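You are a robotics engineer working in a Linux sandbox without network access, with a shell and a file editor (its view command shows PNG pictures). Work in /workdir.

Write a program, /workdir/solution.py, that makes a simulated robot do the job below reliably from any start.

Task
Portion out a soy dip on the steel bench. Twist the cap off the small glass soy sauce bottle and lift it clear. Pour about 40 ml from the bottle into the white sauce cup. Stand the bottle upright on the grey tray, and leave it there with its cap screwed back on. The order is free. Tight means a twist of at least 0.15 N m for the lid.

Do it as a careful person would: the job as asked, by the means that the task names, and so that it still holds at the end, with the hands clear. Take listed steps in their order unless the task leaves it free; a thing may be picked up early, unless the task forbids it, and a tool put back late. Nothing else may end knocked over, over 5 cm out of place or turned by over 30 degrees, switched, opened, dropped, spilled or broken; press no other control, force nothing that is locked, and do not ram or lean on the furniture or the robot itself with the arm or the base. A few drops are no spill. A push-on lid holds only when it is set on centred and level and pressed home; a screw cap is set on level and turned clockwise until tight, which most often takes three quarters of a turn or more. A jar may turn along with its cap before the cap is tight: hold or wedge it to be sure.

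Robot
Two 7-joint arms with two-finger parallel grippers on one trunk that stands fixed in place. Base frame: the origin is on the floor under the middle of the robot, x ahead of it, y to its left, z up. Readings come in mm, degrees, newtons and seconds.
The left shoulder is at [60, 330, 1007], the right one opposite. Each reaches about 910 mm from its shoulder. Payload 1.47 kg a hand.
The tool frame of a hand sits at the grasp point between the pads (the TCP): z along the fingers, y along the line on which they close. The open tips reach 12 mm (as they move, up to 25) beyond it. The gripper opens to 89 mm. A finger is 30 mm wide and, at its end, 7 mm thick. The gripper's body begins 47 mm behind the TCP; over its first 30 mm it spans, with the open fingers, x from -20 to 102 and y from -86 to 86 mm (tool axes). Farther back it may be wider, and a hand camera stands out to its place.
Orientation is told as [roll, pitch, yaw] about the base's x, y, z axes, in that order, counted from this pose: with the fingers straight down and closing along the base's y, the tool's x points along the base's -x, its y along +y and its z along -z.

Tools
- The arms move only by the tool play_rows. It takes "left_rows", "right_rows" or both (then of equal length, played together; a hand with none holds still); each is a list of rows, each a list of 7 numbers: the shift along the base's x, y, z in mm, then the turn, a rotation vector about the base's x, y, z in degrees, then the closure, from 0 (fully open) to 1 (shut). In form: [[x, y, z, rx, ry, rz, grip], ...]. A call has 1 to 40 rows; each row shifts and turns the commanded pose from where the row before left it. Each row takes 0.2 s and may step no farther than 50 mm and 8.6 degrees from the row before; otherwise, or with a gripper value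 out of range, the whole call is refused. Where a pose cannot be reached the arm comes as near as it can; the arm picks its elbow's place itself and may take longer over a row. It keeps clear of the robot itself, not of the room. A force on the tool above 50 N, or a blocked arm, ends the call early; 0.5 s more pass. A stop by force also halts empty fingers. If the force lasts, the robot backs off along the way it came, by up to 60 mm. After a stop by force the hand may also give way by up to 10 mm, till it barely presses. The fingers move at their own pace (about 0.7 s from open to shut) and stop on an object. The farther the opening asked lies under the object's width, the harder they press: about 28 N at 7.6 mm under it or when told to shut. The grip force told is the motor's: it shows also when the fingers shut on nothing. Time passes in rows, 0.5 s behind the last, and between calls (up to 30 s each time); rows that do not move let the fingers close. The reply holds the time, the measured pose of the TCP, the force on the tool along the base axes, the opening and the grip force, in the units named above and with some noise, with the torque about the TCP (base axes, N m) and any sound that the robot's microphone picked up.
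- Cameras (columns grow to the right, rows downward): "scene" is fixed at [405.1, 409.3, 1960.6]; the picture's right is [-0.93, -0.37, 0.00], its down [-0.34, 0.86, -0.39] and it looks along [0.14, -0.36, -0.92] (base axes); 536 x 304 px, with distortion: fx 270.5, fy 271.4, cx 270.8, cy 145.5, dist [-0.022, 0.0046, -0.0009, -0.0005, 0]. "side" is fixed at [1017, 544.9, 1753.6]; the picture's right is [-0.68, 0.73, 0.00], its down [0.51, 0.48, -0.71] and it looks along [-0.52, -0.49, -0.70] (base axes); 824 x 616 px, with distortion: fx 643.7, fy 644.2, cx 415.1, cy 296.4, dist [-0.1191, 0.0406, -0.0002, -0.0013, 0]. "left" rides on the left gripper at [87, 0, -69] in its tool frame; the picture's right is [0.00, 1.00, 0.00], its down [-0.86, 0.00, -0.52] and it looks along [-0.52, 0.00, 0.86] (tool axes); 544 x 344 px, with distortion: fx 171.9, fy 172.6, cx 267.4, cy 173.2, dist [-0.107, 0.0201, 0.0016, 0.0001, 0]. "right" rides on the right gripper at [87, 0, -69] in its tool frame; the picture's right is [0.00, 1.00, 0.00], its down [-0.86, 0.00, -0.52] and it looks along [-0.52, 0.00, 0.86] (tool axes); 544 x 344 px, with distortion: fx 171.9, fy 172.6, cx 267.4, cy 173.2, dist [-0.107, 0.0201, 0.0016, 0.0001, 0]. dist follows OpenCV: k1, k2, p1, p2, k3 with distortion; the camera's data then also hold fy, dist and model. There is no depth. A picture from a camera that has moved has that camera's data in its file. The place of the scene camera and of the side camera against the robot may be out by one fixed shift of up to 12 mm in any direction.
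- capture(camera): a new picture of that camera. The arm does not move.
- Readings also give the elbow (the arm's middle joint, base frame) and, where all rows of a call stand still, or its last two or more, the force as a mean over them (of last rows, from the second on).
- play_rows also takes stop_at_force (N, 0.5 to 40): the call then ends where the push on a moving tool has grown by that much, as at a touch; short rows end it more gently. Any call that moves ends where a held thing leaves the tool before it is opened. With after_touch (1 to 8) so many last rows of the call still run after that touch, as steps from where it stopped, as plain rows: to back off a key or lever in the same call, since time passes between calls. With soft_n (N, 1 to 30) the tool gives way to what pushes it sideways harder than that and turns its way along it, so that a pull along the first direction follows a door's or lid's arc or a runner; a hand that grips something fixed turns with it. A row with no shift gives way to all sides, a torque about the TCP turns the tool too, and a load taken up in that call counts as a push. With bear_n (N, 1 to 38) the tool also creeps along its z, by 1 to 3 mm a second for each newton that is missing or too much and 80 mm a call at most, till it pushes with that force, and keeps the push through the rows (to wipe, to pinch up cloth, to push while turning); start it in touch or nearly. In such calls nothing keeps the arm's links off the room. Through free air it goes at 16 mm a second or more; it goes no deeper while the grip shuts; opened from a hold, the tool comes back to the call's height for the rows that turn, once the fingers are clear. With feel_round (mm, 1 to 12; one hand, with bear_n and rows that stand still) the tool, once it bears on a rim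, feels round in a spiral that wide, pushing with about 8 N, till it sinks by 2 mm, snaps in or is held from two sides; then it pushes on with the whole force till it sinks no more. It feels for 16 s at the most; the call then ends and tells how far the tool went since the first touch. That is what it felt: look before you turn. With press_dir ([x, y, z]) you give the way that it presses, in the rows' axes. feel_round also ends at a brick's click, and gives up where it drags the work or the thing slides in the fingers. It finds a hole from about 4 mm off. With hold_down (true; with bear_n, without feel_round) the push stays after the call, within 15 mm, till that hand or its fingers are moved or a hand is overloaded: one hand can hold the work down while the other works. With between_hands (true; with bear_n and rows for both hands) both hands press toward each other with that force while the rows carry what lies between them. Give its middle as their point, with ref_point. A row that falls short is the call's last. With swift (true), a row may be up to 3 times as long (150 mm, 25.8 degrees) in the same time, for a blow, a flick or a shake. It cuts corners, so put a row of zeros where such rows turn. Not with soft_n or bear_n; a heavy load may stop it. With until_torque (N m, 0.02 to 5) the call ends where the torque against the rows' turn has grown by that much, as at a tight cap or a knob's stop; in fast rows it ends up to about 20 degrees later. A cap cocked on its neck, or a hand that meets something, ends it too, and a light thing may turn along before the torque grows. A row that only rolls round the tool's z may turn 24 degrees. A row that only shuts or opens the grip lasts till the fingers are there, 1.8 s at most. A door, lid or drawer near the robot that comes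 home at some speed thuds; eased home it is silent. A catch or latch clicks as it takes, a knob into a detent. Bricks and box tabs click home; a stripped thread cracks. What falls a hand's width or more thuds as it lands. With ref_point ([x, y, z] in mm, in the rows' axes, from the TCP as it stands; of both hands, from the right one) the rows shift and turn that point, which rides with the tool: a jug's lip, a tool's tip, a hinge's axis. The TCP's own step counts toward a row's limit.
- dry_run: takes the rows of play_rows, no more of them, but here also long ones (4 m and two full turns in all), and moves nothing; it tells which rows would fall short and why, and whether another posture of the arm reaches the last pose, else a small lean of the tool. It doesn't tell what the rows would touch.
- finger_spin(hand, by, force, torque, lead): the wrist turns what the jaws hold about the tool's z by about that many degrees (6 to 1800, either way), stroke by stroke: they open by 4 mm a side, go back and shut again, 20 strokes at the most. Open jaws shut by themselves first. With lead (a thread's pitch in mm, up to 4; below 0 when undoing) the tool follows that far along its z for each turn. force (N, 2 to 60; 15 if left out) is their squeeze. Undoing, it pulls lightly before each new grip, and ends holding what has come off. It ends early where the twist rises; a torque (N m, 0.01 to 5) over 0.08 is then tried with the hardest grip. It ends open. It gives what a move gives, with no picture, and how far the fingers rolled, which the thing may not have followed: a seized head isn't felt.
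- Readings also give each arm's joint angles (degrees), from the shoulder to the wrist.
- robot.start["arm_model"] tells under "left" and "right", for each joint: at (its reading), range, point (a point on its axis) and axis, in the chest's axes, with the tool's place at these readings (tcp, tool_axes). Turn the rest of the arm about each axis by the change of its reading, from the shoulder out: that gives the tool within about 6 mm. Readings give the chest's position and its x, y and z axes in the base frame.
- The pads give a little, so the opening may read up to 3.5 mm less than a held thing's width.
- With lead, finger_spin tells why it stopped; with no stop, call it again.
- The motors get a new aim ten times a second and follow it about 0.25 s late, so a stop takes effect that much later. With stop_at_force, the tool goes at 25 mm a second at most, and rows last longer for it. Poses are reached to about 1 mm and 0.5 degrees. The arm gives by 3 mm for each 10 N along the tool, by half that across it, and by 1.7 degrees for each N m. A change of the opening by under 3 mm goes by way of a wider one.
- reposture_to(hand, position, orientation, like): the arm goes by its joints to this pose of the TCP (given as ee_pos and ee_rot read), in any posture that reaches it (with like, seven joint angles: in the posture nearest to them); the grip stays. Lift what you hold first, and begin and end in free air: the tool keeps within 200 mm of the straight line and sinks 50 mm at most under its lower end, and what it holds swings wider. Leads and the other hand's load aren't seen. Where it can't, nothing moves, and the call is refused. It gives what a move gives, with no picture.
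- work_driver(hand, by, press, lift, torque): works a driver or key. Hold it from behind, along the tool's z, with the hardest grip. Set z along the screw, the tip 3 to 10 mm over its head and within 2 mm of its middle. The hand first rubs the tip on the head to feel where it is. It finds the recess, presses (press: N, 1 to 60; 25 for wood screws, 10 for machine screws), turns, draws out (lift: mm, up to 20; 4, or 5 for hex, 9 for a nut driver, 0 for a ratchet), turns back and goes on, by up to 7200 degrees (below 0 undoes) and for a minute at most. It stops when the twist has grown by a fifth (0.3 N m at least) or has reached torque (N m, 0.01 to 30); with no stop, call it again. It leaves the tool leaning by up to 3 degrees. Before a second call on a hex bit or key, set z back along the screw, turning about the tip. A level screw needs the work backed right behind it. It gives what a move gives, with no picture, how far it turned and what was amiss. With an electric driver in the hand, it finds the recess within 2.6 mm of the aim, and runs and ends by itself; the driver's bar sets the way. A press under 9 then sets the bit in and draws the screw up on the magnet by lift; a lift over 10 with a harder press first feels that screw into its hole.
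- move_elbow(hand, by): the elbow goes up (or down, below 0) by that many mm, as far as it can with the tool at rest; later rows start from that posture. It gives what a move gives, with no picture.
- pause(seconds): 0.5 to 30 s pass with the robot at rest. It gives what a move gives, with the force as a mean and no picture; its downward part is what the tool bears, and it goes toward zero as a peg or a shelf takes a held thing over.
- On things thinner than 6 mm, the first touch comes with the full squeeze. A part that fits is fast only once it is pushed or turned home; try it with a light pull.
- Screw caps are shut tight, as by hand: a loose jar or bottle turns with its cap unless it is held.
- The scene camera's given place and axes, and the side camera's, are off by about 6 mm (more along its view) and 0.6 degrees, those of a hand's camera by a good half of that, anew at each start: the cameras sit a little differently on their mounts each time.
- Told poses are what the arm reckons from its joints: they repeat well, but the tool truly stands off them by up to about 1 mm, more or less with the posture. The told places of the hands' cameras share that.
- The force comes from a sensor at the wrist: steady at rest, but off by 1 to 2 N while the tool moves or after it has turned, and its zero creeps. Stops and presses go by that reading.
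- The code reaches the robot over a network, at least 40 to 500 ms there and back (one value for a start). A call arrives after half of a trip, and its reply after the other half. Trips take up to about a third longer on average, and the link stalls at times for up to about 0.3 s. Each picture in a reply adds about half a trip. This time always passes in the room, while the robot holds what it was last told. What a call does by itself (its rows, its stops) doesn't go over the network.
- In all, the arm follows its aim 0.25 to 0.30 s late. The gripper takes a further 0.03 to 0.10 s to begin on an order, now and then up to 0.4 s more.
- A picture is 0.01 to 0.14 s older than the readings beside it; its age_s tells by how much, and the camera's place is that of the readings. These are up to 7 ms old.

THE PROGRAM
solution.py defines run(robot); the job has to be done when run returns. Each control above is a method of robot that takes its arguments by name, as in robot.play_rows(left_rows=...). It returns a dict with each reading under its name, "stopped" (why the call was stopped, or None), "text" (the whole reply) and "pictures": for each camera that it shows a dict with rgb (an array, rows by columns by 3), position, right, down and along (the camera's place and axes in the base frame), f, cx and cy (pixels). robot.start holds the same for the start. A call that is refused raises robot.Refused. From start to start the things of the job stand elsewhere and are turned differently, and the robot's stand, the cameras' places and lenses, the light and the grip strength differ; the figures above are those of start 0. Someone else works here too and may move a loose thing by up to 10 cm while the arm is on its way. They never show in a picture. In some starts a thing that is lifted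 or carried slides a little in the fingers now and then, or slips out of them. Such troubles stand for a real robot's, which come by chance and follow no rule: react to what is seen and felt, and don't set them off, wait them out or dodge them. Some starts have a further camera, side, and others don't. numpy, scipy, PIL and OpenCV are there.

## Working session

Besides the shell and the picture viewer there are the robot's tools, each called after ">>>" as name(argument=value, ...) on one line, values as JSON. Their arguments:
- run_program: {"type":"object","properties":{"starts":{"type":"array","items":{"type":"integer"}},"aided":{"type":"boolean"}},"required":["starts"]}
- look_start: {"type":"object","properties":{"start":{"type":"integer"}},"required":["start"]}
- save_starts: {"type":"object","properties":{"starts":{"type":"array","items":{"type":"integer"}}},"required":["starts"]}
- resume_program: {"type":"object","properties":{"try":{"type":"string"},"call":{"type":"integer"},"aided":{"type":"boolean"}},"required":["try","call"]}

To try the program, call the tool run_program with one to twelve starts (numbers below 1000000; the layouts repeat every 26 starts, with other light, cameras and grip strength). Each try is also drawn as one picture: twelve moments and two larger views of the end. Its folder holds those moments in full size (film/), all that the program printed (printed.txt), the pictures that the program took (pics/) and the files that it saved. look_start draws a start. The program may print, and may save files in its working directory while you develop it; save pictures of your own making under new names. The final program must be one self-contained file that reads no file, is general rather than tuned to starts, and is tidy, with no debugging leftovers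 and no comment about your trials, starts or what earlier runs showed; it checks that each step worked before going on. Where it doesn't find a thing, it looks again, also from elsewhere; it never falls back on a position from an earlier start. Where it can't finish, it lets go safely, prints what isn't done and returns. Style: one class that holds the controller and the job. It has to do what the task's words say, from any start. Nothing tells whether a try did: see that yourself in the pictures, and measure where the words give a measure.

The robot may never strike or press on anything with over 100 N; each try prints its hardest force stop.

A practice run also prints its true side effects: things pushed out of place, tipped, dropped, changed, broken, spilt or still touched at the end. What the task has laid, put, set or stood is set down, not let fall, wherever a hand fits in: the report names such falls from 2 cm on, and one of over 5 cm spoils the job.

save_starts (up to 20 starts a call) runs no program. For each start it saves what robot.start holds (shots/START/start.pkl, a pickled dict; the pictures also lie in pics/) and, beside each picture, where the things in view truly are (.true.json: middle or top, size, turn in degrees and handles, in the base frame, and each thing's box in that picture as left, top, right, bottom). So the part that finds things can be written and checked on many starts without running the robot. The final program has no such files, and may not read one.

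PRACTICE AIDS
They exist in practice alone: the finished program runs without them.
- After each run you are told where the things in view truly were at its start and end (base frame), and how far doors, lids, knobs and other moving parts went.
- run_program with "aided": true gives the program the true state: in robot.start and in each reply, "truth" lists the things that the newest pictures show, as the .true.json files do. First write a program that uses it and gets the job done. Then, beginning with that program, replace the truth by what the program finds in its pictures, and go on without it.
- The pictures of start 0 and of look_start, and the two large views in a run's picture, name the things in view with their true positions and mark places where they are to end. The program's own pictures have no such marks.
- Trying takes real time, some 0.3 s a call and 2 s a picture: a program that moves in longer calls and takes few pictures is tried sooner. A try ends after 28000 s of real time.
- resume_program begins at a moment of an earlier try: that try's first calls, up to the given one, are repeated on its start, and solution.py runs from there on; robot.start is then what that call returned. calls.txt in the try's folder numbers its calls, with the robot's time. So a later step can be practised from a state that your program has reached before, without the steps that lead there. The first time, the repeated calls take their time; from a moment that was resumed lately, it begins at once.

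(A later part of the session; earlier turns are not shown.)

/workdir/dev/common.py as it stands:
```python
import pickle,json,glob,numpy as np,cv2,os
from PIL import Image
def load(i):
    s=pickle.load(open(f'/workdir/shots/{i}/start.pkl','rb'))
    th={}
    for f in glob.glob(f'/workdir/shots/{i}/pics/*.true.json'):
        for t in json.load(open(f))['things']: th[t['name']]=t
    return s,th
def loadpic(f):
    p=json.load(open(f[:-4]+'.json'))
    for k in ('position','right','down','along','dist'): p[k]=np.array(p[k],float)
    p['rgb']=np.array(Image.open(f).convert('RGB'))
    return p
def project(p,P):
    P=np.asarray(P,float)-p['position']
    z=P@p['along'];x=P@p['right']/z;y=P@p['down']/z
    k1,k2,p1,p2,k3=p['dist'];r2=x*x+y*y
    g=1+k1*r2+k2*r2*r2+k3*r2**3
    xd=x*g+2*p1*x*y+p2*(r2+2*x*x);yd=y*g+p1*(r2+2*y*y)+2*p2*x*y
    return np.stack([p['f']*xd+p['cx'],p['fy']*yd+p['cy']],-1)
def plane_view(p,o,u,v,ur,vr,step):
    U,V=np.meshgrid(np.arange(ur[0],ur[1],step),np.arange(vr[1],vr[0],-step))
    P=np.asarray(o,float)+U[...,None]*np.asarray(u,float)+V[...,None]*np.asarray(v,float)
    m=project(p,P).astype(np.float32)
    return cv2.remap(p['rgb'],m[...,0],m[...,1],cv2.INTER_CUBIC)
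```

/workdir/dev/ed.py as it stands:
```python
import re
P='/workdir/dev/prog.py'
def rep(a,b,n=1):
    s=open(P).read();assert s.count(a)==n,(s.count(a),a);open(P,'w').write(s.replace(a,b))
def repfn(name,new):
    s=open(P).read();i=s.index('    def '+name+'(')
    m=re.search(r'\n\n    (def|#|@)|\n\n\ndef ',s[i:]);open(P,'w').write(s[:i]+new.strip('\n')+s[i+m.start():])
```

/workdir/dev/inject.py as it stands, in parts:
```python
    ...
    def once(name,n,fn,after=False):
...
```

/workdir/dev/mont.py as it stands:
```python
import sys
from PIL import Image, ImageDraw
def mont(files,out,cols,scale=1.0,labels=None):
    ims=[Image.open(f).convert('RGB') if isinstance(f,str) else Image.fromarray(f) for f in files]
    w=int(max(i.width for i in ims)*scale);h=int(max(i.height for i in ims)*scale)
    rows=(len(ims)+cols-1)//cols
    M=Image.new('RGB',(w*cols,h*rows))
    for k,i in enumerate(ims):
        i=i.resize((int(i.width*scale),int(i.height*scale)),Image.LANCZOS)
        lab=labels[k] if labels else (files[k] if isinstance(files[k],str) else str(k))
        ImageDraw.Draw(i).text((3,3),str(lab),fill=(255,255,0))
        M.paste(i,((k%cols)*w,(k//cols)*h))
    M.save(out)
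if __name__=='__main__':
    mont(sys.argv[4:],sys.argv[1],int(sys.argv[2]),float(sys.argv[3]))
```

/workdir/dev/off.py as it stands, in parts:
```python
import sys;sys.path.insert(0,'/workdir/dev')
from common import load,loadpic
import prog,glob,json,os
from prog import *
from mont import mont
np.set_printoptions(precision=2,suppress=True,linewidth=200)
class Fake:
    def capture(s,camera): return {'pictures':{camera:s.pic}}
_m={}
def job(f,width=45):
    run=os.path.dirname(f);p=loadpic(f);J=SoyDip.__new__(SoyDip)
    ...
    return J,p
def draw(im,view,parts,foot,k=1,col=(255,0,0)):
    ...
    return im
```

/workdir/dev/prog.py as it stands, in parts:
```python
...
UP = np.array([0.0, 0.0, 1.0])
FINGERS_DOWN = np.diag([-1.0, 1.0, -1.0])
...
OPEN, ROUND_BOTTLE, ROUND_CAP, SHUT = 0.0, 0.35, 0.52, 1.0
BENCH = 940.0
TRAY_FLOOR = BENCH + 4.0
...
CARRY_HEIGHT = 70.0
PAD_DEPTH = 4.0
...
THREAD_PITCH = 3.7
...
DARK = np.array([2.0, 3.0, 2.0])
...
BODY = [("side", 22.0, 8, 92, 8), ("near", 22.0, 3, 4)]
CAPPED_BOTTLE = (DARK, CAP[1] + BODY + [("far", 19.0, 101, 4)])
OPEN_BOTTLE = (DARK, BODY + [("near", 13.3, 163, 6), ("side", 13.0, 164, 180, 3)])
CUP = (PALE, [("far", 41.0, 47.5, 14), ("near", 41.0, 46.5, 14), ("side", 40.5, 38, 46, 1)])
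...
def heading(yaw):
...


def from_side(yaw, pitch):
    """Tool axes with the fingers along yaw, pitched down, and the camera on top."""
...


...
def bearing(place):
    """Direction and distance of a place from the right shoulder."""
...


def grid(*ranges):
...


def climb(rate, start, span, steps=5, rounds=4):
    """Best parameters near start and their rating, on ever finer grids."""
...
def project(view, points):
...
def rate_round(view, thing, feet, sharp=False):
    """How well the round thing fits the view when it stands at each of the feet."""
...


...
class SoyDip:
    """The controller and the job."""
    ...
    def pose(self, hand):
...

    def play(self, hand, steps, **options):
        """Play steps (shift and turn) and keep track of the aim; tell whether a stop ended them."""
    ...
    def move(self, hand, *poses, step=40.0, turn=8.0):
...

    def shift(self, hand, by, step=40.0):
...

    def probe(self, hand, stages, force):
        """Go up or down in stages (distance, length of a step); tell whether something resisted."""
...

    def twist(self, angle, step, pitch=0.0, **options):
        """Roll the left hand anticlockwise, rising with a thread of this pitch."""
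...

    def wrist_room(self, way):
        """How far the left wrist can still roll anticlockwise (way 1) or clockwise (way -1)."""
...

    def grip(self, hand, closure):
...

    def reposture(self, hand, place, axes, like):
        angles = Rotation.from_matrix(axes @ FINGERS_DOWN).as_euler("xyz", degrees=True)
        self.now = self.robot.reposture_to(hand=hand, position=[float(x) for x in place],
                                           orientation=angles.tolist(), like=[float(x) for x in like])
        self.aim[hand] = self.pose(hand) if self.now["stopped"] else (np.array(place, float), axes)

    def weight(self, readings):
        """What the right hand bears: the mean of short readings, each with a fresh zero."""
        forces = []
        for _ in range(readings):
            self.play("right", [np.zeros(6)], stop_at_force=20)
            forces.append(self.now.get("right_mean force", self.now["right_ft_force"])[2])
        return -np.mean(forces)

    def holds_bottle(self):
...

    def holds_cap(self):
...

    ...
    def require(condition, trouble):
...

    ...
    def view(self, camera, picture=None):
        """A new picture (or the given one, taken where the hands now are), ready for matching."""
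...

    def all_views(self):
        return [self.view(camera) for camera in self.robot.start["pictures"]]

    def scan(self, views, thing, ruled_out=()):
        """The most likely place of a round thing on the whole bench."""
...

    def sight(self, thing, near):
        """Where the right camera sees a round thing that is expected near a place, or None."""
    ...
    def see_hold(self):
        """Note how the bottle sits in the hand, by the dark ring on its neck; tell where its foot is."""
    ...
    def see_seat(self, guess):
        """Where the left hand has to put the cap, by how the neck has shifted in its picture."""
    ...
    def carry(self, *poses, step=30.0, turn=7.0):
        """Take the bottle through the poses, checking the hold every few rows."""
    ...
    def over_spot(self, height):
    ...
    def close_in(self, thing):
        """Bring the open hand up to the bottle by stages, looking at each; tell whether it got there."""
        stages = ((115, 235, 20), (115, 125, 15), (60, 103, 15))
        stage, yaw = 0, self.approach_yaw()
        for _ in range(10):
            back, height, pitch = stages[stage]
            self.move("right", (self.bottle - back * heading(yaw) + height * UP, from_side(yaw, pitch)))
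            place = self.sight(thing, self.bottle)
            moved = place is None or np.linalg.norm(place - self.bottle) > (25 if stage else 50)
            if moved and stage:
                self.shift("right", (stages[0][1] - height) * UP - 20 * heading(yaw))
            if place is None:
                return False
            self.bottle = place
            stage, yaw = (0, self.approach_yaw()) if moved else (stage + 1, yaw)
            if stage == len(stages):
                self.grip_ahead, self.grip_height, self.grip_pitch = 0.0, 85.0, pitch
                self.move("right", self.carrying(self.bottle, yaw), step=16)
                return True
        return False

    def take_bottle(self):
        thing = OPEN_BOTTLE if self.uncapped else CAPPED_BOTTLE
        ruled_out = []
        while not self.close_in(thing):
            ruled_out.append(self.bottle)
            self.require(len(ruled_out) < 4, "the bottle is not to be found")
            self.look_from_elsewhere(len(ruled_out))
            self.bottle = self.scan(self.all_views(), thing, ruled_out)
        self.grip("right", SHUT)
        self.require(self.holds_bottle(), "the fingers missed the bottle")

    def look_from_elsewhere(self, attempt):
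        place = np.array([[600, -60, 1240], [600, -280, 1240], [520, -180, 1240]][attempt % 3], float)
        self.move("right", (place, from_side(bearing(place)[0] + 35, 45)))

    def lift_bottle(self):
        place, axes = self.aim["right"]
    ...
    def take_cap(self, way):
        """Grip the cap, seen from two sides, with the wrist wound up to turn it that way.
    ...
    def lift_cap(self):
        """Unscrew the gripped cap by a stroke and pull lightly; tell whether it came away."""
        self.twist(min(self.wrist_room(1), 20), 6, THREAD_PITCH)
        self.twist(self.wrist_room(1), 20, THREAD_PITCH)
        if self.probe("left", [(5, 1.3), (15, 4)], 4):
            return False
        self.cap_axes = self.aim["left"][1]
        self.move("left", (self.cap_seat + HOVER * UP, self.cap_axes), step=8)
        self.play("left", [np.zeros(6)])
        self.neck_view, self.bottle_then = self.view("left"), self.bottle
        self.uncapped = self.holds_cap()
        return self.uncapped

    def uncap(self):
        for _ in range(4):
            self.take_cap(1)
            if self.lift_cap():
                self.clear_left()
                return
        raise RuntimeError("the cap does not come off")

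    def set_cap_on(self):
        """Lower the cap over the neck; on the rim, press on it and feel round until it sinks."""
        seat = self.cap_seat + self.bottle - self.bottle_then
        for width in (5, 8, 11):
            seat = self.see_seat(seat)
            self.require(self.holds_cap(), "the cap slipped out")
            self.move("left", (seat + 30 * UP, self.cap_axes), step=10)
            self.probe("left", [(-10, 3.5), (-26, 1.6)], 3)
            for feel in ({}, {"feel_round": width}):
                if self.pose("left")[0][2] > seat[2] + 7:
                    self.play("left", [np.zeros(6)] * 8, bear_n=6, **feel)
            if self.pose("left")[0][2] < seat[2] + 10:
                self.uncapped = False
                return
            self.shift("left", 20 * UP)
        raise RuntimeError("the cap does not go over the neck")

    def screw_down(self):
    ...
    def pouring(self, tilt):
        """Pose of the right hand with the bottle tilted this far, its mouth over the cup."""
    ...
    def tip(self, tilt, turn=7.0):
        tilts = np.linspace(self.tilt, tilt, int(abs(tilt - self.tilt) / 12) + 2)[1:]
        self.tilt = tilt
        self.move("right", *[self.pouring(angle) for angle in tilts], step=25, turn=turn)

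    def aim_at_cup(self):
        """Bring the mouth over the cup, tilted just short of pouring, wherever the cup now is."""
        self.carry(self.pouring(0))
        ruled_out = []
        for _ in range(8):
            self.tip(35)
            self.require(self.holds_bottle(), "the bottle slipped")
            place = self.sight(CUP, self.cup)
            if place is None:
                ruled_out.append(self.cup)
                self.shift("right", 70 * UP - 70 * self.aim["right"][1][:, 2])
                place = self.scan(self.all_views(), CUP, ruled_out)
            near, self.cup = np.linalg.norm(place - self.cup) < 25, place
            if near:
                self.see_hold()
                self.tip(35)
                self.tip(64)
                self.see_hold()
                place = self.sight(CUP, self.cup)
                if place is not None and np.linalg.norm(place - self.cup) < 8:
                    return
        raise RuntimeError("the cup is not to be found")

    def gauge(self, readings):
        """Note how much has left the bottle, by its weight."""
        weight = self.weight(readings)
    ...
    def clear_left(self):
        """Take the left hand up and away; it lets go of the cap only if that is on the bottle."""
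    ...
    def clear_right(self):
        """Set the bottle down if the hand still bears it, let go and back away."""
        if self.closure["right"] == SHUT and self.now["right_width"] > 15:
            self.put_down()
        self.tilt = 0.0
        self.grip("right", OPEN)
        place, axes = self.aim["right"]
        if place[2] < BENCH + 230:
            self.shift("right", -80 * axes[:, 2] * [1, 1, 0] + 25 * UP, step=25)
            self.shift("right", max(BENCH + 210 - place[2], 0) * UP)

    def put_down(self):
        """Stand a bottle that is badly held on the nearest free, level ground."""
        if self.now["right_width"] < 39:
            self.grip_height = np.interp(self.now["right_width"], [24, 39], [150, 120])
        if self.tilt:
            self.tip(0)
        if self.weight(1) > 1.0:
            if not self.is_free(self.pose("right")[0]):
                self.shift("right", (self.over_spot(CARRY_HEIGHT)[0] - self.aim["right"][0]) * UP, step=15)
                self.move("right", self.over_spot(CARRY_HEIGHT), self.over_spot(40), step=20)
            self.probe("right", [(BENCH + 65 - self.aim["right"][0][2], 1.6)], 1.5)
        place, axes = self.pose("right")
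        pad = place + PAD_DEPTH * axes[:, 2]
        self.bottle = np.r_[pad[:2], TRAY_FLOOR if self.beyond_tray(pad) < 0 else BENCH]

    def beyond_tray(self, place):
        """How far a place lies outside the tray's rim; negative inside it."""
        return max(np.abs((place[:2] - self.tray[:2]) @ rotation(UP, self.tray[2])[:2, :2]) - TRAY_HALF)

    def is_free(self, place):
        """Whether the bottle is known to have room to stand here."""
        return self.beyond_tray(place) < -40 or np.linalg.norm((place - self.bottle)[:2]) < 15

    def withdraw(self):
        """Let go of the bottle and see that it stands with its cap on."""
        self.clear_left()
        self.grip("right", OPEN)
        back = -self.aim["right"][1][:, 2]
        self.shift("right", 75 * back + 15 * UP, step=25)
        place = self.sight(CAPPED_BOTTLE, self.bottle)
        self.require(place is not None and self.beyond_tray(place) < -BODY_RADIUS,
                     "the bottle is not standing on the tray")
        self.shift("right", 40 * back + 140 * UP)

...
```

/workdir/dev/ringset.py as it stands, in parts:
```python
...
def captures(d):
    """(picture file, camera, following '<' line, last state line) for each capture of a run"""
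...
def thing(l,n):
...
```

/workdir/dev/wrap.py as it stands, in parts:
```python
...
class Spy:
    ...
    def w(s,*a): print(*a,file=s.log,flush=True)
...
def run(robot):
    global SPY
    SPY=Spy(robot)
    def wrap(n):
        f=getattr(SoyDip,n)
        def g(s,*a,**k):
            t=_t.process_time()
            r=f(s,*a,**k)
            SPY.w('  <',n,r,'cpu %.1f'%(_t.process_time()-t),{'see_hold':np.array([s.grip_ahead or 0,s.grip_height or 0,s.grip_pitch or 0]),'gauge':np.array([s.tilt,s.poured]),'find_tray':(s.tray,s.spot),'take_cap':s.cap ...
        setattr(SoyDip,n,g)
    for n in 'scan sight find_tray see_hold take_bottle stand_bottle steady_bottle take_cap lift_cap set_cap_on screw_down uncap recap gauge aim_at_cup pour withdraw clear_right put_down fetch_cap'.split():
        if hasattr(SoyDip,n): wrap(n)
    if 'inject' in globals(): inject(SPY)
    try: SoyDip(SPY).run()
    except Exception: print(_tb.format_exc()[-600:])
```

```bash
cd /workdir && cat > dev/capslide.py <<'E'
import re,sys,glob,numpy as np
for d in sys.argv[1:]:
    try: L=[l for l in open(d+'/log.txt') if l.startswith('#') and ' l play' in l]
    except: continue
    out=[];prev=None
    for l in L:
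        m=re.search(r'lid\[([^]]*)\]y(-?\d+)t(\d+)',l);w=re.search(r' w ([\d.]+) ([\d.]+)',l);p=re.search(r'\[([-\d., ]+)\] q',l)
        if not m: continue
        if not 23<float(w.group(1))<31: prev=None;continue
        rel=np.r_[np.array(eval(m.group(1)),float)-np.array(eval(p.group(1))),int(m.group(3))]
        if prev is not None and (np.linalg.norm((rel-prev)[:3])>2.2 or abs(rel[3]-prev[3])>1): out.append((l.split()[0],np.round(rel-prev,1).tolist()))
        prev=rel
    fr=sum('feel_round' in l for l in L);be=sum('bear_n' in l for l in L)-fr
    print(d[5:],'bear',be,'feel',fr,out)
E
python3 dev/capslide.py runs/010* runs/016* runs/017* runs/018* | cut -c1-200
```

```text
010_start1 bear 0 feel 0 []
010_start2 bear 0 feel 1 []
010_start3 bear 0 feel 1 []
010_start4 bear 0 feel 0 [('#35', [0.0, -2.4, 0.0, 0.0]), ('#83', [-2.4, 1.6, 0.5, 0.0])]
016_start10 bear 0 feel 0 []
016_start11 bear 0 feel 0 []
016_start14 bear 0 feel 0 []
016_start16 bear 0 feel 0 []
016_start20 bear 0 feel 0 []
016_start23 bear 0 feel 1 [('#117', [1.8, -1.7, -0.7, 0.0])]
016_start24 bear 0 feel 0 []
016_start5 bear 0 feel 0 []
016_start6 bear 0 feel 0 []
016_start7 bear 0 feel 0 []
016_start8 bear 0 feel 0 [('#115', [1.6, -1.4, -0.6, 0.0])]
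016_start9 bear 0 feel 0 []
017_start10 bear 0 feel 0 [('#35', [-0.3, 0.5, 2.7, 0.0])]
017_start12 bear 0 feel 0 []
017_start13 bear 0 feel 0 []
017_start15 bear 0 feel 0 []
017_start17 bear 0 feel 0 []
017_start18 bear 0 feel 0 [('#125', [1.6, -1.5, -0.4, 0.0])]
017_start19 bear 0 feel 0 []
017_start21 bear 0 feel 1 []
017_start22 bear 0 feel 0 []
017_start7 bear 0 feel 1 []
017_start8 bear 0 feel 0 []
017_start9 bear 0 feel 0 [('#132', [2.2, -0.7, -0.6, 0.0])]
018_start17 bear 4 feel 4 [('#126', [3.1, -1.6, -0.5, 8.0]), ('#183', [2.7, -2.6, 0.2, 1.0])]
018_start19 bear 0 feel 0 []
018_start25 bear 0 feel 0 []
018_start26 bear 0 feel 0 []
018_start27 bear 1 feel 1 [('#64', [-2.8, -2.2, -0.4, 1.0]), ('#65', [7.2, 1.9, -2.8, 1.0])]
018_start28 bear 1 feel 1 []
018_start29 bear 0 feel 0 [('#50', [-1.4, 0.1, -2.9, 0.0])]
018_start30 bear 3 feel 3 [('#50', [6.7, 0.3, -2.3, 1.0]), ('#157', [-0.7, -0.5, 2.7, 0.0])]
018_start32 bear 1 feel 1 [('#128', [-0.8, 1.3, 0.8, 4.0]), ('#143', [-2.2, 2.3, -0.5, 1.0])]
018_start34 bear 1 feel 1 []
018_start36 bear 0 feel 0 []
018_start38 bear 1 feel 1 []
```

```bash
cd /workdir && cat > dev/sightset.py <<'E'
from ringset import *
S=[]
for d in sys.argv[1:]:
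    for f,cam,nx,l in captures(d):
        if cam!='right' or '< sight' not in nx: continue
        c,t=thing(l,'soy');lid,_=thing(l,'lid');cup,_=thing(l,'sau');w=float(re.search(r' w [\d.]+ ([\d.]+)',l).group(1))
        if w<50 and t<30: continue
        kind='cup' if w<50 else 'open' if np.linalg.norm(lid-c)>100 else 'capped'
        foot=np.r_[cup[:2],940] if kind=='cup' else np.r_[c[:2],944 if c[2]>1033.5 else 940]
        S.append(dict(f=f,w=w,kind=kind,foot=foot,t=t))
pickle.dump(S,open('/workdir/dev/sight.pkl','wb'));print(len(S))
E
cat > dev/sight1.py <<'E'
from off import *
import pickle,collections
S=pickle.load(open('/workdir/dev/sight.pkl','rb'));R=collections.defaultdict(list)
for s in S:
    J,p=job(s['f'],s['w']);v=J.view('right');th={'cup':CUP,'open':OPEN_BOTTLE,'capped':CAPPED_BOTTLE}[s['kind']]
    dist=np.linalg.norm(v.position-s['foot']-100*UP);step=dist/70;st=np.arange(-200,200,step)
    feet=s['foot']+grid(st,st,[0]).reshape(-1,3);r=rate_round(v,th,feet);far=np.linalg.norm(feet-s['foot'],axis=1)>35
    pt,rt=climb(lambda at:rate_round(v,th,at),feet[~far][np.argmax(r[~far])],[step,step,0],rounds=2)
    pf,rf=climb(lambda at:rate_round(v,th,at),feet[far][np.argmax(r[far])],[step,step,0],rounds=2)
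    z=v.hand[0][2]-s['foot'][2]
    R[s['kind'],int(round(z/25)*25)].append((rt,rf,np.linalg.norm(pt-s['foot']),s['f'][5:].replace('pics/','')))
for k in sorted(R):
    a=np.array([x[:3] for x in R[k]]);print(k,len(a),'true',np.percentile(a[:,0],[0,10,50]),'false',np.percentile(a[:,1],[50,90,100]),'margin %.2f'%(a[:,0]-a[:,1]).min(),'err %.1f'%a[:,2].max(),min(R[k])[3])
E
cd /workdir && PYTHONPATH=dev python3 dev/sightset.py runs/017* runs/018_start{17,19,25,26,27,28,30,32,34,36,38} && PYTHONPATH=dev python3 dev/sight1.py
```

```text
Traceback (most recent call last):
  File "/workdir/dev/sightset.py", line 1, in <module>
    from ringset import *
  File "/workdir/dev/ringset.py", line 1, in <module>
    from off import *
  File "/workdir/dev/off.py", line 2, in <module>
    from common import load,loadpic
  File "/workdir/dev/common.py", line 1, in <module>
    import pickle,json,glob,numpy as np,cv2,os
ModuleNotFoundError: No module named 'cv2'
```

```bash
cd /workdir && echo $PYTHONPATH; python3 dev/sightset.py runs/017* runs/018_start{17,19,25,26,27,28,30,32,34,36,38} && python3 dev/sight1.py
```

```text
220
('capped', 100) 48 true [0.53 0.65 0.84] false [0.39 0.5  0.56] margin 0.07 err 8.1 017_start13/175_right.png
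('capped', 125) 27 true [0.72 0.78 0.89] false [0.44 0.52 0.54] margin 0.30 err 5.4 018_start30/010_right.png
('capped', 225) 31 true [0.79 0.87 0.97] false [0.48 0.55 0.72] margin 0.06 err 4.4 018_start36/030_right.png
('cup', 75) 11 true [0.66 0.67 0.77] false [0.61 0.74 0.89] margin -0.03 err 2.1 017_start17/064_right.png
('cup', 100) 12 true [0.79 0.82 0.99] false [0.69 0.72 0.77] margin 0.10 err 1.7 018_start36/087_right.png
('cup', 150) 26 true [0.21 0.94 1.02] false [0.55 0.68 0.71] margin -0.35 err 36.3 018_start34/064_right.png
('open', 100) 8 true [0.61 0.62 0.84] false [0.4  0.48 0.57] margin 0.17 err 9.9 018_start27/102_right.png
('open', 125) 17 true [0.62 0.64 0.71] false [0.41 0.5  0.57] margin 0.17 err 27.4 018_start30/341_right.png
('open', 225) 40 true [0.41 0.44 0.59] false [0.48 0.59 0.68] margin -0.07 err 31.5 018_start30/313_right.png
```

```bash
cd /workdir && cat > dev/sight2.py <<'E'
from off import *
import pickle
S={s['f'][5:].replace('pics/',''):s for s in pickle.load(open('/workdir/dev/sight.pkl','rb'))}
ims=[]
for n in sys.argv[1:]:
    s=S[n];J,p=job(s['f'],s['w']);v=J.view('right');th={'cup':CUP,'open':OPEN_BOTTLE,'capped':CAPPED_BOTTLE}[s['kind']]
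    im=cv2.resize(np.ascontiguousarray(p['rgb']),None,fx=2,fy=2,interpolation=cv2.INTER_CUBIC);draw(im,v,th[1],s['foot'],2)
    u=project(v,np.array([s['foot']+(90 if s['kind']!='cup' else 30)*UP]))[0]*2;x=int(np.clip(u[0]-220,0,1088-440));y=int(np.clip(u[1]-240,0,688-480))
    ims.append(im[y:y+480,x:x+440])
while len(ims)%3: ims.append(ims[0]*0)
cv2.imwrite('/workdir/v/s2.png',np.vstack([np.hstack(ims[i:i+3]) for i in range(0,len(ims),3)])[...,::-1])
E
python3 dev/sight2.py 017_start13/175_right.png 017_start17/064_right.png 018_start36/087_right.png 018_start27/102_right.png 018_start30/341_right.png 018_start30/313_right.png
```

```text
(no output)
```

View /workdir/v/s2.png

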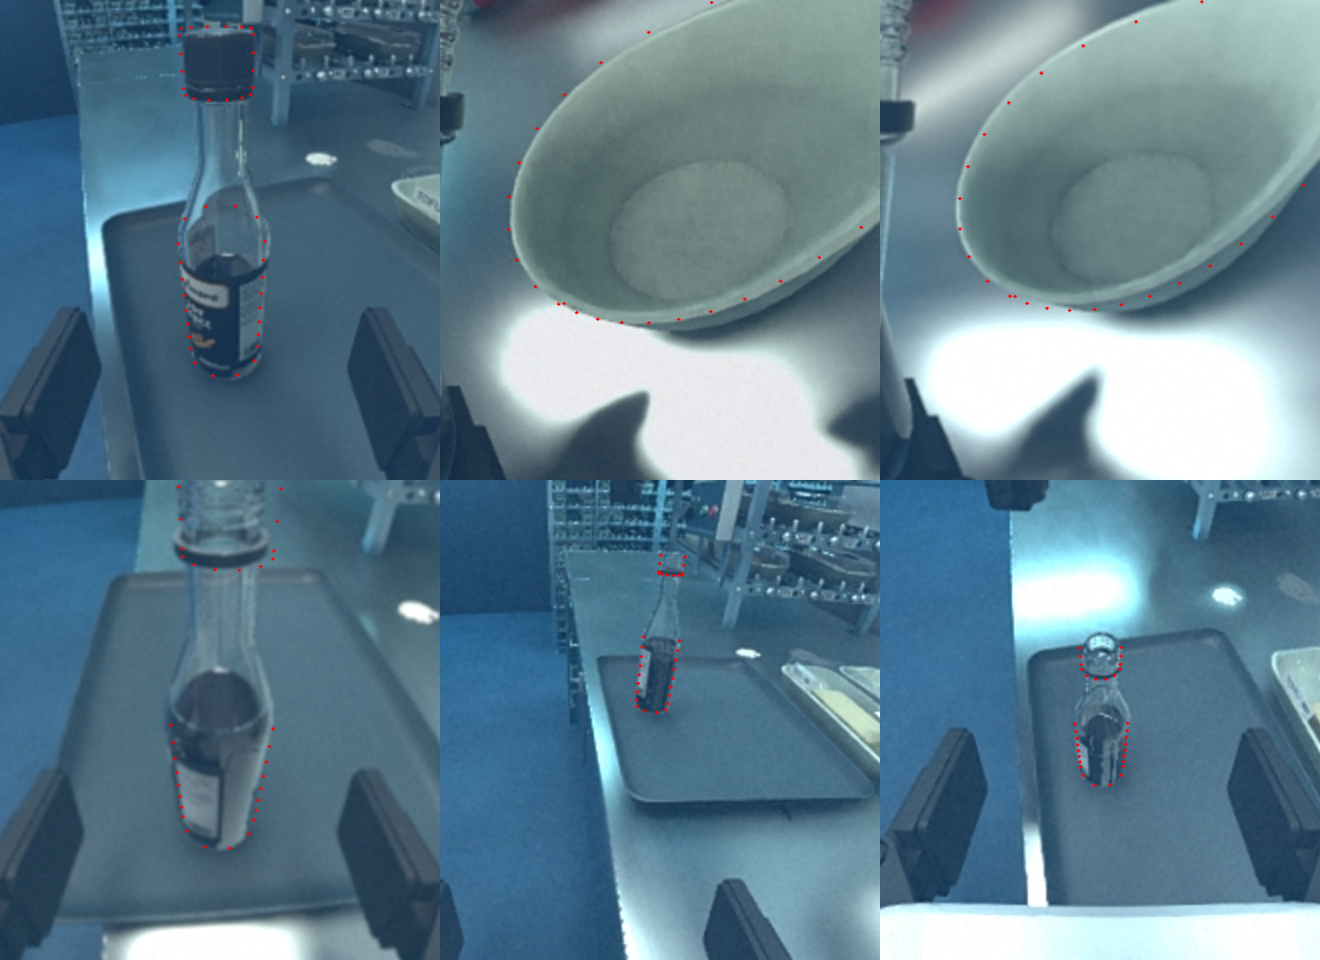

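```bash
cd /workdir && cat > dev/sight3.py <<'E'
from off import *
import pickle,collections
S=pickle.load(open('/workdir/dev/sight.pkl','rb'));rng=np.random.default_rng(0)
NECK=[("side",11.0,132,160,3)]
OPEN2=(DARK, BODY + NECK+[("near", 13.3, 163, 6), ("side", 13.0, 164, 180, 2),("far",12.5,183,4)])
OPEN3=(DARK*.3, OPEN2[1])
R=collections.defaultdict(collections.Counter);T=collections.defaultdict(list)
for s in S:
  for kind,th in {'cup':[('cup',CUP)],'open':[('open',OPEN_BOTTLE),('open2',OPEN2),('open3',OPEN3)],'capped':[('capped',CAPPED_BOTTLE)]}[s['kind']]:
    J,p=job(s['f'],s['w']);v=J.view('right')
    dist=np.linalg.norm(v.position-s['foot']-100*UP);step=dist/70;st=np.arange(-240,240,step)
    if dist>400: continue
    feet=s['foot']+grid(st,st,[0]).reshape(-1,3);r=rate_round(v,th,feet);z=int(round((v.hand[0][2]-s['foot'][2])/50)*50)
    dd=np.linalg.norm(feet-s['foot'],axis=1);T[kind,z].append((r[dd<20].max(),r[dd>35].max()))
    for lo,hi in((0,12),(25,100)):
        for _ in range(10):
            near=s['foot']+rng.uniform(lo,hi)*heading(rng.uniform(0,360));d=np.linalg.norm(feet-near,axis=1)
            for pen,en in((.15,.45),(.2,.4),(.25,.35),(.25,.45)):
                sc=np.where(d<130,r-pen*np.clip((d-15)/45,0,1),-9);i=np.argmax(sc)
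                R[kind,z,hi][(pen,en),'none' if sc[i]<en else 'ok' if dd[i]<15 else 'bad']+=1
for k in sorted(R):
    c=R[k];n=sum(c.values())/4
    print(k,int(n),' | '.join('%s none %2.0f bad %2.0f'%(q,100*c[q,'none']/n,100*c[q,'bad']/n) for q in((.15,.45),(.2,.4),(.25,.35),(.25,.45))))
for k in sorted(T): a=np.array(T[k]);print(k,np.percentile(a[:,0],[0,10,50]),np.percentile(a[:,1],[50,90,100]))
E
python3 dev/sight3.py
```

```text
('capped', 100, 12) 750 (0.15, 0.45) none  0 bad  0 | (0.2, 0.4) none  0 bad  0 | (0.25, 0.35) none  0 bad  0 | (0.25, 0.45) none  0 bad  0
('capped', 100, 100) 750 (0.15, 0.45) none  5 bad  0 | (0.2, 0.4) none  5 bad  0 | (0.25, 0.35) none  5 bad  0 | (0.25, 0.45) none  9 bad  0
('capped', 250, 12) 310 (0.15, 0.45) none  0 bad  0 | (0.2, 0.4) none  0 bad  0 | (0.25, 0.35) none  0 bad  0 | (0.25, 0.45) none  0 bad  0
('capped', 250, 100) 310 (0.15, 0.45) none  0 bad  0 | (0.2, 0.4) none  0 bad  0 | (0.25, 0.35) none  0 bad  0 | (0.25, 0.45) none  0 bad  0
('cup', 100, 12) 230 (0.15, 0.45) none  0 bad  0 | (0.2, 0.4) none  0 bad  0 | (0.25, 0.35) none  0 bad  0 | (0.25, 0.45) none  0 bad  0
('cup', 100, 100) 230 (0.15, 0.45) none  0 bad  2 | (0.2, 0.4) none  0 bad  2 | (0.25, 0.35) none  0 bad  2 | (0.25, 0.45) none  8 bad  2
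('cup', 150, 12) 260 (0.15, 0.45) none  4 bad  0 | (0.2, 0.4) none  4 bad  0 | (0.25, 0.35) none  4 bad  0 | (0.25, 0.45) none  4 bad  0
('cup', 150, 100) 260 (0.15, 0.45) none  7 bad  0 | (0.2, 0.4) none  7 bad  0 | (0.25, 0.35) none  6 bad  0 | (0.25, 0.45) none  8 bad  0
('open', 100, 12) 220 (0.15, 0.45) none  0 bad  2 | (0.2, 0.4) none  0 bad  1 | (0.25, 0.35) none  0 bad  1 | (0.25, 0.45) none  0 bad  1
('open', 100, 100) 220 (0.15, 0.45) none  1 bad  5 | (0.2, 0.4) none  1 bad  7 | (0.25, 0.35) none  1 bad  8 | (0.25, 0.45) none 24 bad  7
('open', 250, 12) 170 (0.15, 0.45) none 35 bad  0 | (0.2, 0.4) none 29 bad  0 | (0.25, 0.35) none  6 bad  8 | (0.25, 0.45) none 35 bad  0
('open', 250, 100) 170 (0.15, 0.45) none 58 bad  2 | (0.2, 0.4) none 52 bad  8 | (0.25, 0.35) none 45 bad 15 | (0.25, 0.45) none 76 bad  2
('open2', 100, 12) 220 (0.15, 0.45) none  0 bad  5 | (0.2, 0.4) none  0 bad  5 | (0.25, 0.35) none  0 bad  5 | (0.25, 0.45) none  0 bad  5
('open2', 100, 100) 220 (0.15, 0.45) none 30 bad  6 | (0.2, 0.4) none 26 bad  6 | (0.25, 0.35) none 24 bad  6 | (0.25, 0.45) none 63 bad  3
('open2', 250, 12) 170 (0.15, 0.45) none 41 bad  0 | (0.2, 0.4) none 35 bad  0 | (0.25, 0.35) none 17 bad 13 | (0.25, 0.45) none 41 bad  0
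('open2', 250, 100) 170 (0.15, 0.45) none 85 bad  0 | (0.2, 0.4) none 79 bad  4 | (0.25, 0.35) none 61 bad 22 | (0.25, 0.45) none 91 bad  1
('open3', 100, 12) 220 (0.15, 0.45) none  9 bad  5 | (0.2, 0.4) none  0 bad  5 | (0.25, 0.35) none  0 bad  5 | (0.25, 0.45) none  9 bad  5
('open3', 100, 100) 220 (0.15, 0.45) none 66 bad  1 | (0.2, 0.4) none 62 bad  1 | (0.25, 0.35) none 59 bad  1 | (0.25, 0.45) none 88 bad  0
('open3', 250, 12) 170 (0.15, 0.45) none 88 bad  0 | (0.2, 0.4) none 53 bad  1 | (0.25, 0.35) none 15 bad 14 | (0.25, 0.45) none 88 bad  0
('open3', 250, 100) 170 (0.15, 0.45) none 93 bad  0 | (0.2, 0.4) none 89 bad  2 | (0.25, 0.35) none 85 bad  4 | (0.25, 0.45) none 98 bad  0
('capped', 100) [0.53 0.68 0.83] [0.39 0.47 0.52]
('capped', 250) [0.76 0.85 0.95] [0.44 0.54 0.71]
('cup', 100) [0.63 0.69 0.93] [0.66 0.82 0.89]
('cup', 150) [0.14 0.91 0.98] [0.62 0.72 0.77]
('open', 100) [0.6  0.63 0.73] [0.39 0.5  0.54]
('open', 250) [0.34 0.35 0.55] [0.46 0.48 0.51]
('open2', 100) [0.48 0.52 0.62] [0.34 0.41 0.51]
('open2', 250) [0.31 0.32 0.46] [0.45 0.49 0.5 ]
('open3', 100) [0.43 0.46 0.55] [0.3  0.36 0.41]
('open3', 250) [0.28 0.3  0.39] [0.36 0.38 0.4 ]
```

```bash
cd /workdir && cp dev/prog.py dev/prog_v2.py && cat > /tmp/e1.py <<'E'
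import sys;sys.path.insert(0,'/workdir/dev')
from ed import *
repfn('sight','''
    def sight(self, thing, near, enough):
        """Where the right camera sees a round thing, or None; far from near it must rate higher."""
        view = self.view("right")

        def rate(feet):
            return rate_round(view, thing, feet) - np.interp(np.linalg.norm(feet - near, axis=1), [15, 60], [0, 0.2])

        step = np.linalg.norm(view.position - near - 100 * UP) / 70
        steps = np.arange(-130, 130 + step, step)
        trials = near + grid(steps, steps, [0]).reshape(-1, 3)
        place, rating = climb(rate, trials[np.argmax(rate(trials))], [step, step, 0], rounds=2)
        if rating < enough:
            return None
        return climb(lambda feet: rate_round(view, thing, feet, True), place, [2, 2, 0])[0]

    def search(self, thing, ruled_out):
        """Look over the bench from elsewhere for a thing that was not where it was expected."""
        place = np.array([[600, -60, 1240], [520, -180, 1240], [600, -280, 1240]][len(ruled_out) % 3], float)
        self.shift("right", max(place[2] - self.aim["right"][0][2], 0) * UP, step=30)
        self.move("right", (place, from_side(bearing(place)[0] + 35, 45)), step=30)
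        return self.scan([self.view(camera) for camera in self.robot.start["pictures"]], thing, ruled_out[:-1])
''')
rep('''    def all_views(self):
        return [self.view(camera) for camera in self.robot.start["pictures"]]

''','')
rep("place = self.sight(thing, self.bottle)\n","place = self.sight(thing, self.bottle, 0.3 if self.uncapped else 0.42)\n")
rep('''            self.require(len(ruled_out) < 4, "the bottle is not to be found")
            self.look_from_elsewhere(len(ruled_out))
            self.bottle = self.scan(self.all_views(), thing, ruled_out)
''','''            self.require(len(ruled_out) < 5, "the bottle is not to be found")
            self.bottle = self.search(thing, ruled_out)
''')
rep('''    def look_from_elsewhere(self, attempt):
        place = np.array([[600, -60, 1240], [600, -280, 1240], [520, -180, 1240]][attempt % 3], float)
        self.move("right", (place, from_side(bearing(place)[0] + 35, 45)))

''','')
repfn('uncap','''
    def uncap(self):
        """Take the cap off; after a miss it may lie loose on the neck, so a bare pull comes next."""
        for way in (1, -1, 1, -1, 1):
            self.take_cap(way)
            if self.lift_cap():
                self.clear_left()
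                return
        raise RuntimeError("the cap does not come off")
''')
rep('''        """Unscrew the gripped cap by a stroke and pull lightly; tell whether it came away."""
        self.twist(min(self.wrist_room(1), 20), 6, THREAD_PITCH)
        self.twist(self.wrist_room(1), 20, THREAD_PITCH)
''','''        """Unscrew the gripped cap as far as the wrist goes and pull lightly; tell whether it came away."""
        if self.wrist_room(1) > 30:
            self.twist(20, 6, THREAD_PITCH)
            self.twist(self.wrist_room(1), 20, THREAD_PITCH, until_torque=0.3)
''')
repfn('set_cap_on','''
    def set_cap_on(self):
        """Lower the cap over the neck; on the rim, press on it and feel round until it sinks."""
        seat = self.see_seat(self.cap_seat + self.bottle - self.bottle_then)
        for slide in (0, 4, -4, 0):
            self.require(self.holds_cap(), "the cap slipped out")
            self.move("left", (seat + slide * self.cap_axes[:, 0] + 30 * UP, self.cap_axes), step=10)
            self.probe("left", [(-10, 3.5), (-26, 1.6)], 3)
            for feel in ({}, {"feel_round": 5}):
                if self.pose("left")[0][2] > seat[2] + 7:
                    self.play("left", [np.zeros(6)] * 8, bear_n=6, **feel)
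            if self.pose("left")[0][2] < seat[2] + 10:
                self.uncapped = False
                return
            self.shift("left", 20 * UP)
        raise RuntimeError("the cap does not go over the neck")
''')
repfn('aim_at_cup','''
    def aim_at_cup(self):
        """Bring the mouth over the cup, tilted just short of pouring, wherever the cup now is."""
        self.carry(self.pouring(0))
        ruled_out = []
        for _ in range(8):
            self.tip(35)
            place = self.sight(CUP, self.cup, 0.75)
            if place is None:
                ruled_out.append(self.cup)
                place = self.search(CUP, ruled_out)
            elif np.linalg.norm(place - self.cup) < 25:
                self.cup = place
                self.see_hold()
                self.tip(35)
                self.tip(64)
                self.full_weight = self.full_weight or self.weight(12)
                self.see_hold()
                again = self.sight(CUP, place, 0.45)
                if again is not None and np.linalg.norm(again - place) < 8:
                    return
                self.tip(35)
            self.cup = place
        raise RuntimeError("the cup is not to be found")
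''')
rep('''        self.move("right", *[self.pouring(angle) for angle in tilts], step=25, turn=turn)
''','''        self.move("right", *[self.pouring(angle) for angle in tilts], step=25, turn=turn)
        self.require(self.holds_bottle(), "the bottle slipped")
''')
E
python3 /tmp/e1.py; grep -n "def clear_left" dev/prog.py
```

```text
688:    def clear_left(self):
```

```bash
cd /workdir && cat > /tmp/e2.py <<'E'
import sys;sys.path.insert(0,'/workdir/dev')
from ed import *
repfn('search','''
    def search(self, thing, attempt, ruled_out=()):
        """Look over the bench from elsewhere for a thing that was not where it was expected."""
        place = np.array([[520, -180, 1240], [600, -60, 1240], [600, -280, 1240]][attempt % 3], float)
        self.shift("right", max(place[2] - self.aim["right"][0][2], 0) * UP, step=30)
        self.move("right", (place, from_side(bearing(place)[0] + 35, 45)), step=30)
        return self.scan([self.view(camera) for camera in self.robot.start["pictures"]], thing, ruled_out)
''')
repfn('take_bottle','''
    def take_bottle(self):
        thing = OPEN_BOTTLE if self.uncapped else CAPPED_BOTTLE
        tried = []
        while not self.close_in(thing):
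            self.require(len(tried) < 4, "the bottle is not to be found")
            self.bottle, tried = self.search(thing, len(tried), tried), tried + [self.bottle]
        self.grip("right", SHUT)
        self.require(self.holds_bottle(), "the fingers missed the bottle")
''')
rep('''        if self.wrist_room(1) > 30:
            self.twist(20, 6, THREAD_PITCH)
            self.twist(self.wrist_room(1), 20, THREAD_PITCH, until_torque=0.3)
''','''        self.twist(min(self.wrist_room(1), 20), 6, THREAD_PITCH)
        self.twist(self.wrist_room(1), 20, THREAD_PITCH, until_torque=0.3)
''')
repfn('aim_at_cup','''
    def aim_at_cup(self):
        """Bring the mouth over the cup, wherever that now is, and weigh the bottle short of pouring."""
        self.carry(self.pouring(0))
        enough = 0.75
        for attempt in range(8):
            self.tip(35)
            place = self.sight(CUP, self.cup, enough)
            if place is None:
                self.cup, enough = self.search(CUP, attempt), 0.65
                continue
            near, self.cup = np.linalg.norm(place - self.cup) < 25, place
            if near:
                self.see_hold()
                self.tip(35)
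                self.tip(64)
                self.full_weight = self.full_weight or self.weight(12)
                self.see_hold()
                place = self.sight(CUP, self.cup, 0.5)
                if place is not None and np.linalg.norm(place - self.cup) < 8:
                    return
        raise RuntimeError("the cup is not to be found")
''')
repfn('put_down','''
    def put_down(self):
        """Stand the bottle, however it is held, on the nearest ground that is known to be free."""
        if self.tilt > 64:
            self.move("right", self.pouring(64), step=25)
        if self.now["right_width"] < 39:
            self.grip_height = np.interp(self.now["right_width"], [24, 39], [150, 120])
        if self.weight(1) > 1.0:
            if self.tilt or not self.is_free(self.pose("right")[0]):
                rise = self.over_spot(CARRY_HEIGHT)[0][2] - self.aim["right"][0][2]
                self.shift("right", max(rise, 0) * UP, step=15)
                self.move("right", self.over_spot(CARRY_HEIGHT), self.over_spot(40), step=20)
            self.probe("right", [(BENCH + 65 - self.aim["right"][0][2], 1.6)], 1.5)
        place, axes = self.pose("right")
        pad = place + PAD_DEPTH * axes[:, 2]
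        self.bottle = np.r_[pad[:2], TRAY_FLOOR if self.beyond_tray(pad) < 0 else BENCH]

    def put_cap_down(self):
        """Set a cap that could not be screwed on down on the tray, beside the bottle."""
        place = self.spot + [0, 120, 70]
        self.move("left", (place + 180 * UP, self.cap_axes), (place, self.cap_axes), step=25)
        self.probe("left", [(-55, 2.5)], 3)
        self.grip("left", ROUND_CAP)
        self.shift("left", 220 * UP, step=25)
''')
rep("place = self.sight(CAPPED_BOTTLE, self.bottle)\n","place = self.sight(CAPPED_BOTTLE, self.bottle, 0.4)\n")
repfn('reposture','''
    def reposture(self, hand, place, axes, like):
        """Go to a pose in a posture like the given one, or else in the posture that the arm is in."""
        place = np.array(place, float)
        angles = Rotation.from_matrix(axes @ FINGERS_DOWN).as_euler("xyz", degrees=True)
        try:
            self.now = self.robot.reposture_to(hand=hand, position=place.tolist(), orientation=angles.tolist(),
                                               like=[float(angle) for angle in like])
            self.aim[hand] = self.pose(hand) if self.now["stopped"] else (place, axes)
        except self.robot.Refused:
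            self.move(hand, (place, axes))
''')
repfn('run','''
    def succeeds(self, step):
        """Run a step; tell whether it went through, and print why if it did not."""
        try:
            step()
        except (RuntimeError, self.robot.Refused) as trouble:
            print(f"Trouble: {trouble}.")
            return False
        return True

    def run(self):
        """Do the job; after any trouble, let go safely and take it up again."""
        for _ in range(6):
            if self.succeeds(self.work):
                print(f"Done: about {self.poured:.0f} ml poured; the bottle stands capped on the tray.")
                return
            hands_clear = all([self.succeeds(self.clear_left), self.succeeds(self.clear_right)])
            cap_lost = self.uncapped and not self.holds_cap()
            if not hands_clear or (cap_lost and self.portioned):
                break
        if self.uncapped and self.holds_cap():
            self.succeeds(self.put_cap_down)
        steps = {"pouring the portion": self.portioned, "screwing the cap back on": self.recapped,
                 "leaving the capped bottle upright on the tray": False}
        print("Not done: " + ", ".join(step for step, done in steps.items() if not done) + ".")
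''')
E
python3 /tmp/e2.py; python3 -c "
import sys;sys.path.insert(0,'dev');import prog"; grep -E "^#5[0-9] .* l play" runs/018_start25/log.txt | head -3 | cut -c1-200; cat runs/018_start25/pics/04*_left.json | head -c 900; grep "< find_tray" runs/01[78]*/log.txt | sed -E 's/.*start([0-9]+).*cpu [0-9.]+/\1/; s/array//g; s/ +/ /g' | sort -u -n | tr '\n' ';'
```

```text
{"position": [526.5, 279.4, 1249.8], "right": [-0.2649, 0.9643, 0.0023], "down": [0.8246, 0.2252, 0.5191], "along": [0.5001, 0.1394, -0.8547], "f": 171.9, "cx": 267.4, "cy": 173.2, "fy": 172.6, "dist": [-0.107, 0.0201, 0.0016, 0.0001, 0], "model": "radial", "age_s": 0.032}7 (([670., 250., 0.]), ([610., 280., 944.]));8 (([640., 300., 0.]), ([610., 300., 944.]));9 (([650., 240., 4.]), ([608. , 267.1, 944. ]));10 (([680., 300., 0.]), ([610., 300., 944.]));12 (([660., 290., 0.]), ([610., 290., 944.]));13 (([680., 300., 0.]), ([610., 300., 944.]));15 (([640., 310., 4.]), ([610.4, 302.9, 944. ]));17 (([650., 330., -8.]), ([610.5, 300.2, 944. ]));18 (([670., 280., 0.]), ([610., 285., 944.]));19 (([670., 310., 0.]), ([610., 305., 944.]));21 (([650., 270., 0.]), ([610., 285., 944.]));22 (([670., 350., 0.]), ([610., 305., 944.]));25 (([650., 400., -4.]), ([608.1, 302.7, 944. ]));26 (([680., 300., 0.]), ([610., 300., 944.]));27 (([570., 470., -4.]), ([542. , 356.7, 944. ]));28 (([670., 430., 0.]), ([610., 305., 944.]));29 (([670., 300., 0.]), ([610., 300., 944.]));30 (([680., 250., 0.]), ([610., 280., 944.]));32 (([680., 300., 0.]), ([610., 300., 944.]));34 (([640., 300., 0.]), ([610., 300., 944.]));36 (([680., 300., 0.]), ([610., 300., 944.]));38 (([660., 290., 0.]), ([610., 290., 944.]));
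```

```bash
cd /workdir && cat >> dev/inject.py <<'E'
        if t[0]=='raise': once(t[1],t[2],lambda s:s.require(False,'injected'),True)
        if t[0]=='always': setattr(SoyDip,t[1],lambda s,*a:s.require(False,'injected'))
        if t[0]=='midpour':
            def g(s,n,f=SoyDip.gauge,c=[0]):
                f(s,n)
                if s.poured>8 and not c[0]: c[0]=1;s.require(False,'injected')
            SoyDip.gauge=g
E
cat > dev/faults.py <<'E'
FAULTS={1:[('cap',16,1),('nudge','survey',1,'cup',[-30,95,0])],2:[('lift',2),('seat',[6,1,0])],3:[('cap',24,1),('nudge','survey',1,'cup',[70,70,0])],4:[('cap',34,1),('nudge','survey',1,'cup',[100,0,0])],
6:[('nudge','survey',1,'bottle',[30,95,0]),('midpour',)],8:[('raise','aim_at_cup',1),('seat',[-6,-1,0])],
10:[('always','set_cap_on')],12:[('nudge','survey',1,'bottle',[-100,-200,0])],17:[('nudge','survey',1,'cup',[70,70,0])],19:[('cap',28,1)],
20:[('nudge','survey',1,'cup',[70,70,0]),('nudge','sight',2,'bottle',[0,0,0])],21:[('nudge','survey',1,'bottle',[95,-30,0]),('lift',2)]}
E
sed -i "s/put_down fetch_cap/put_down put_cap_down search/" dev/wrap.py; cat dev/prog.py dev/wrap.py dev/inject.py dev/faults.py > solution.py; python3 -c "import solution"
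```

```text
(no output)
```

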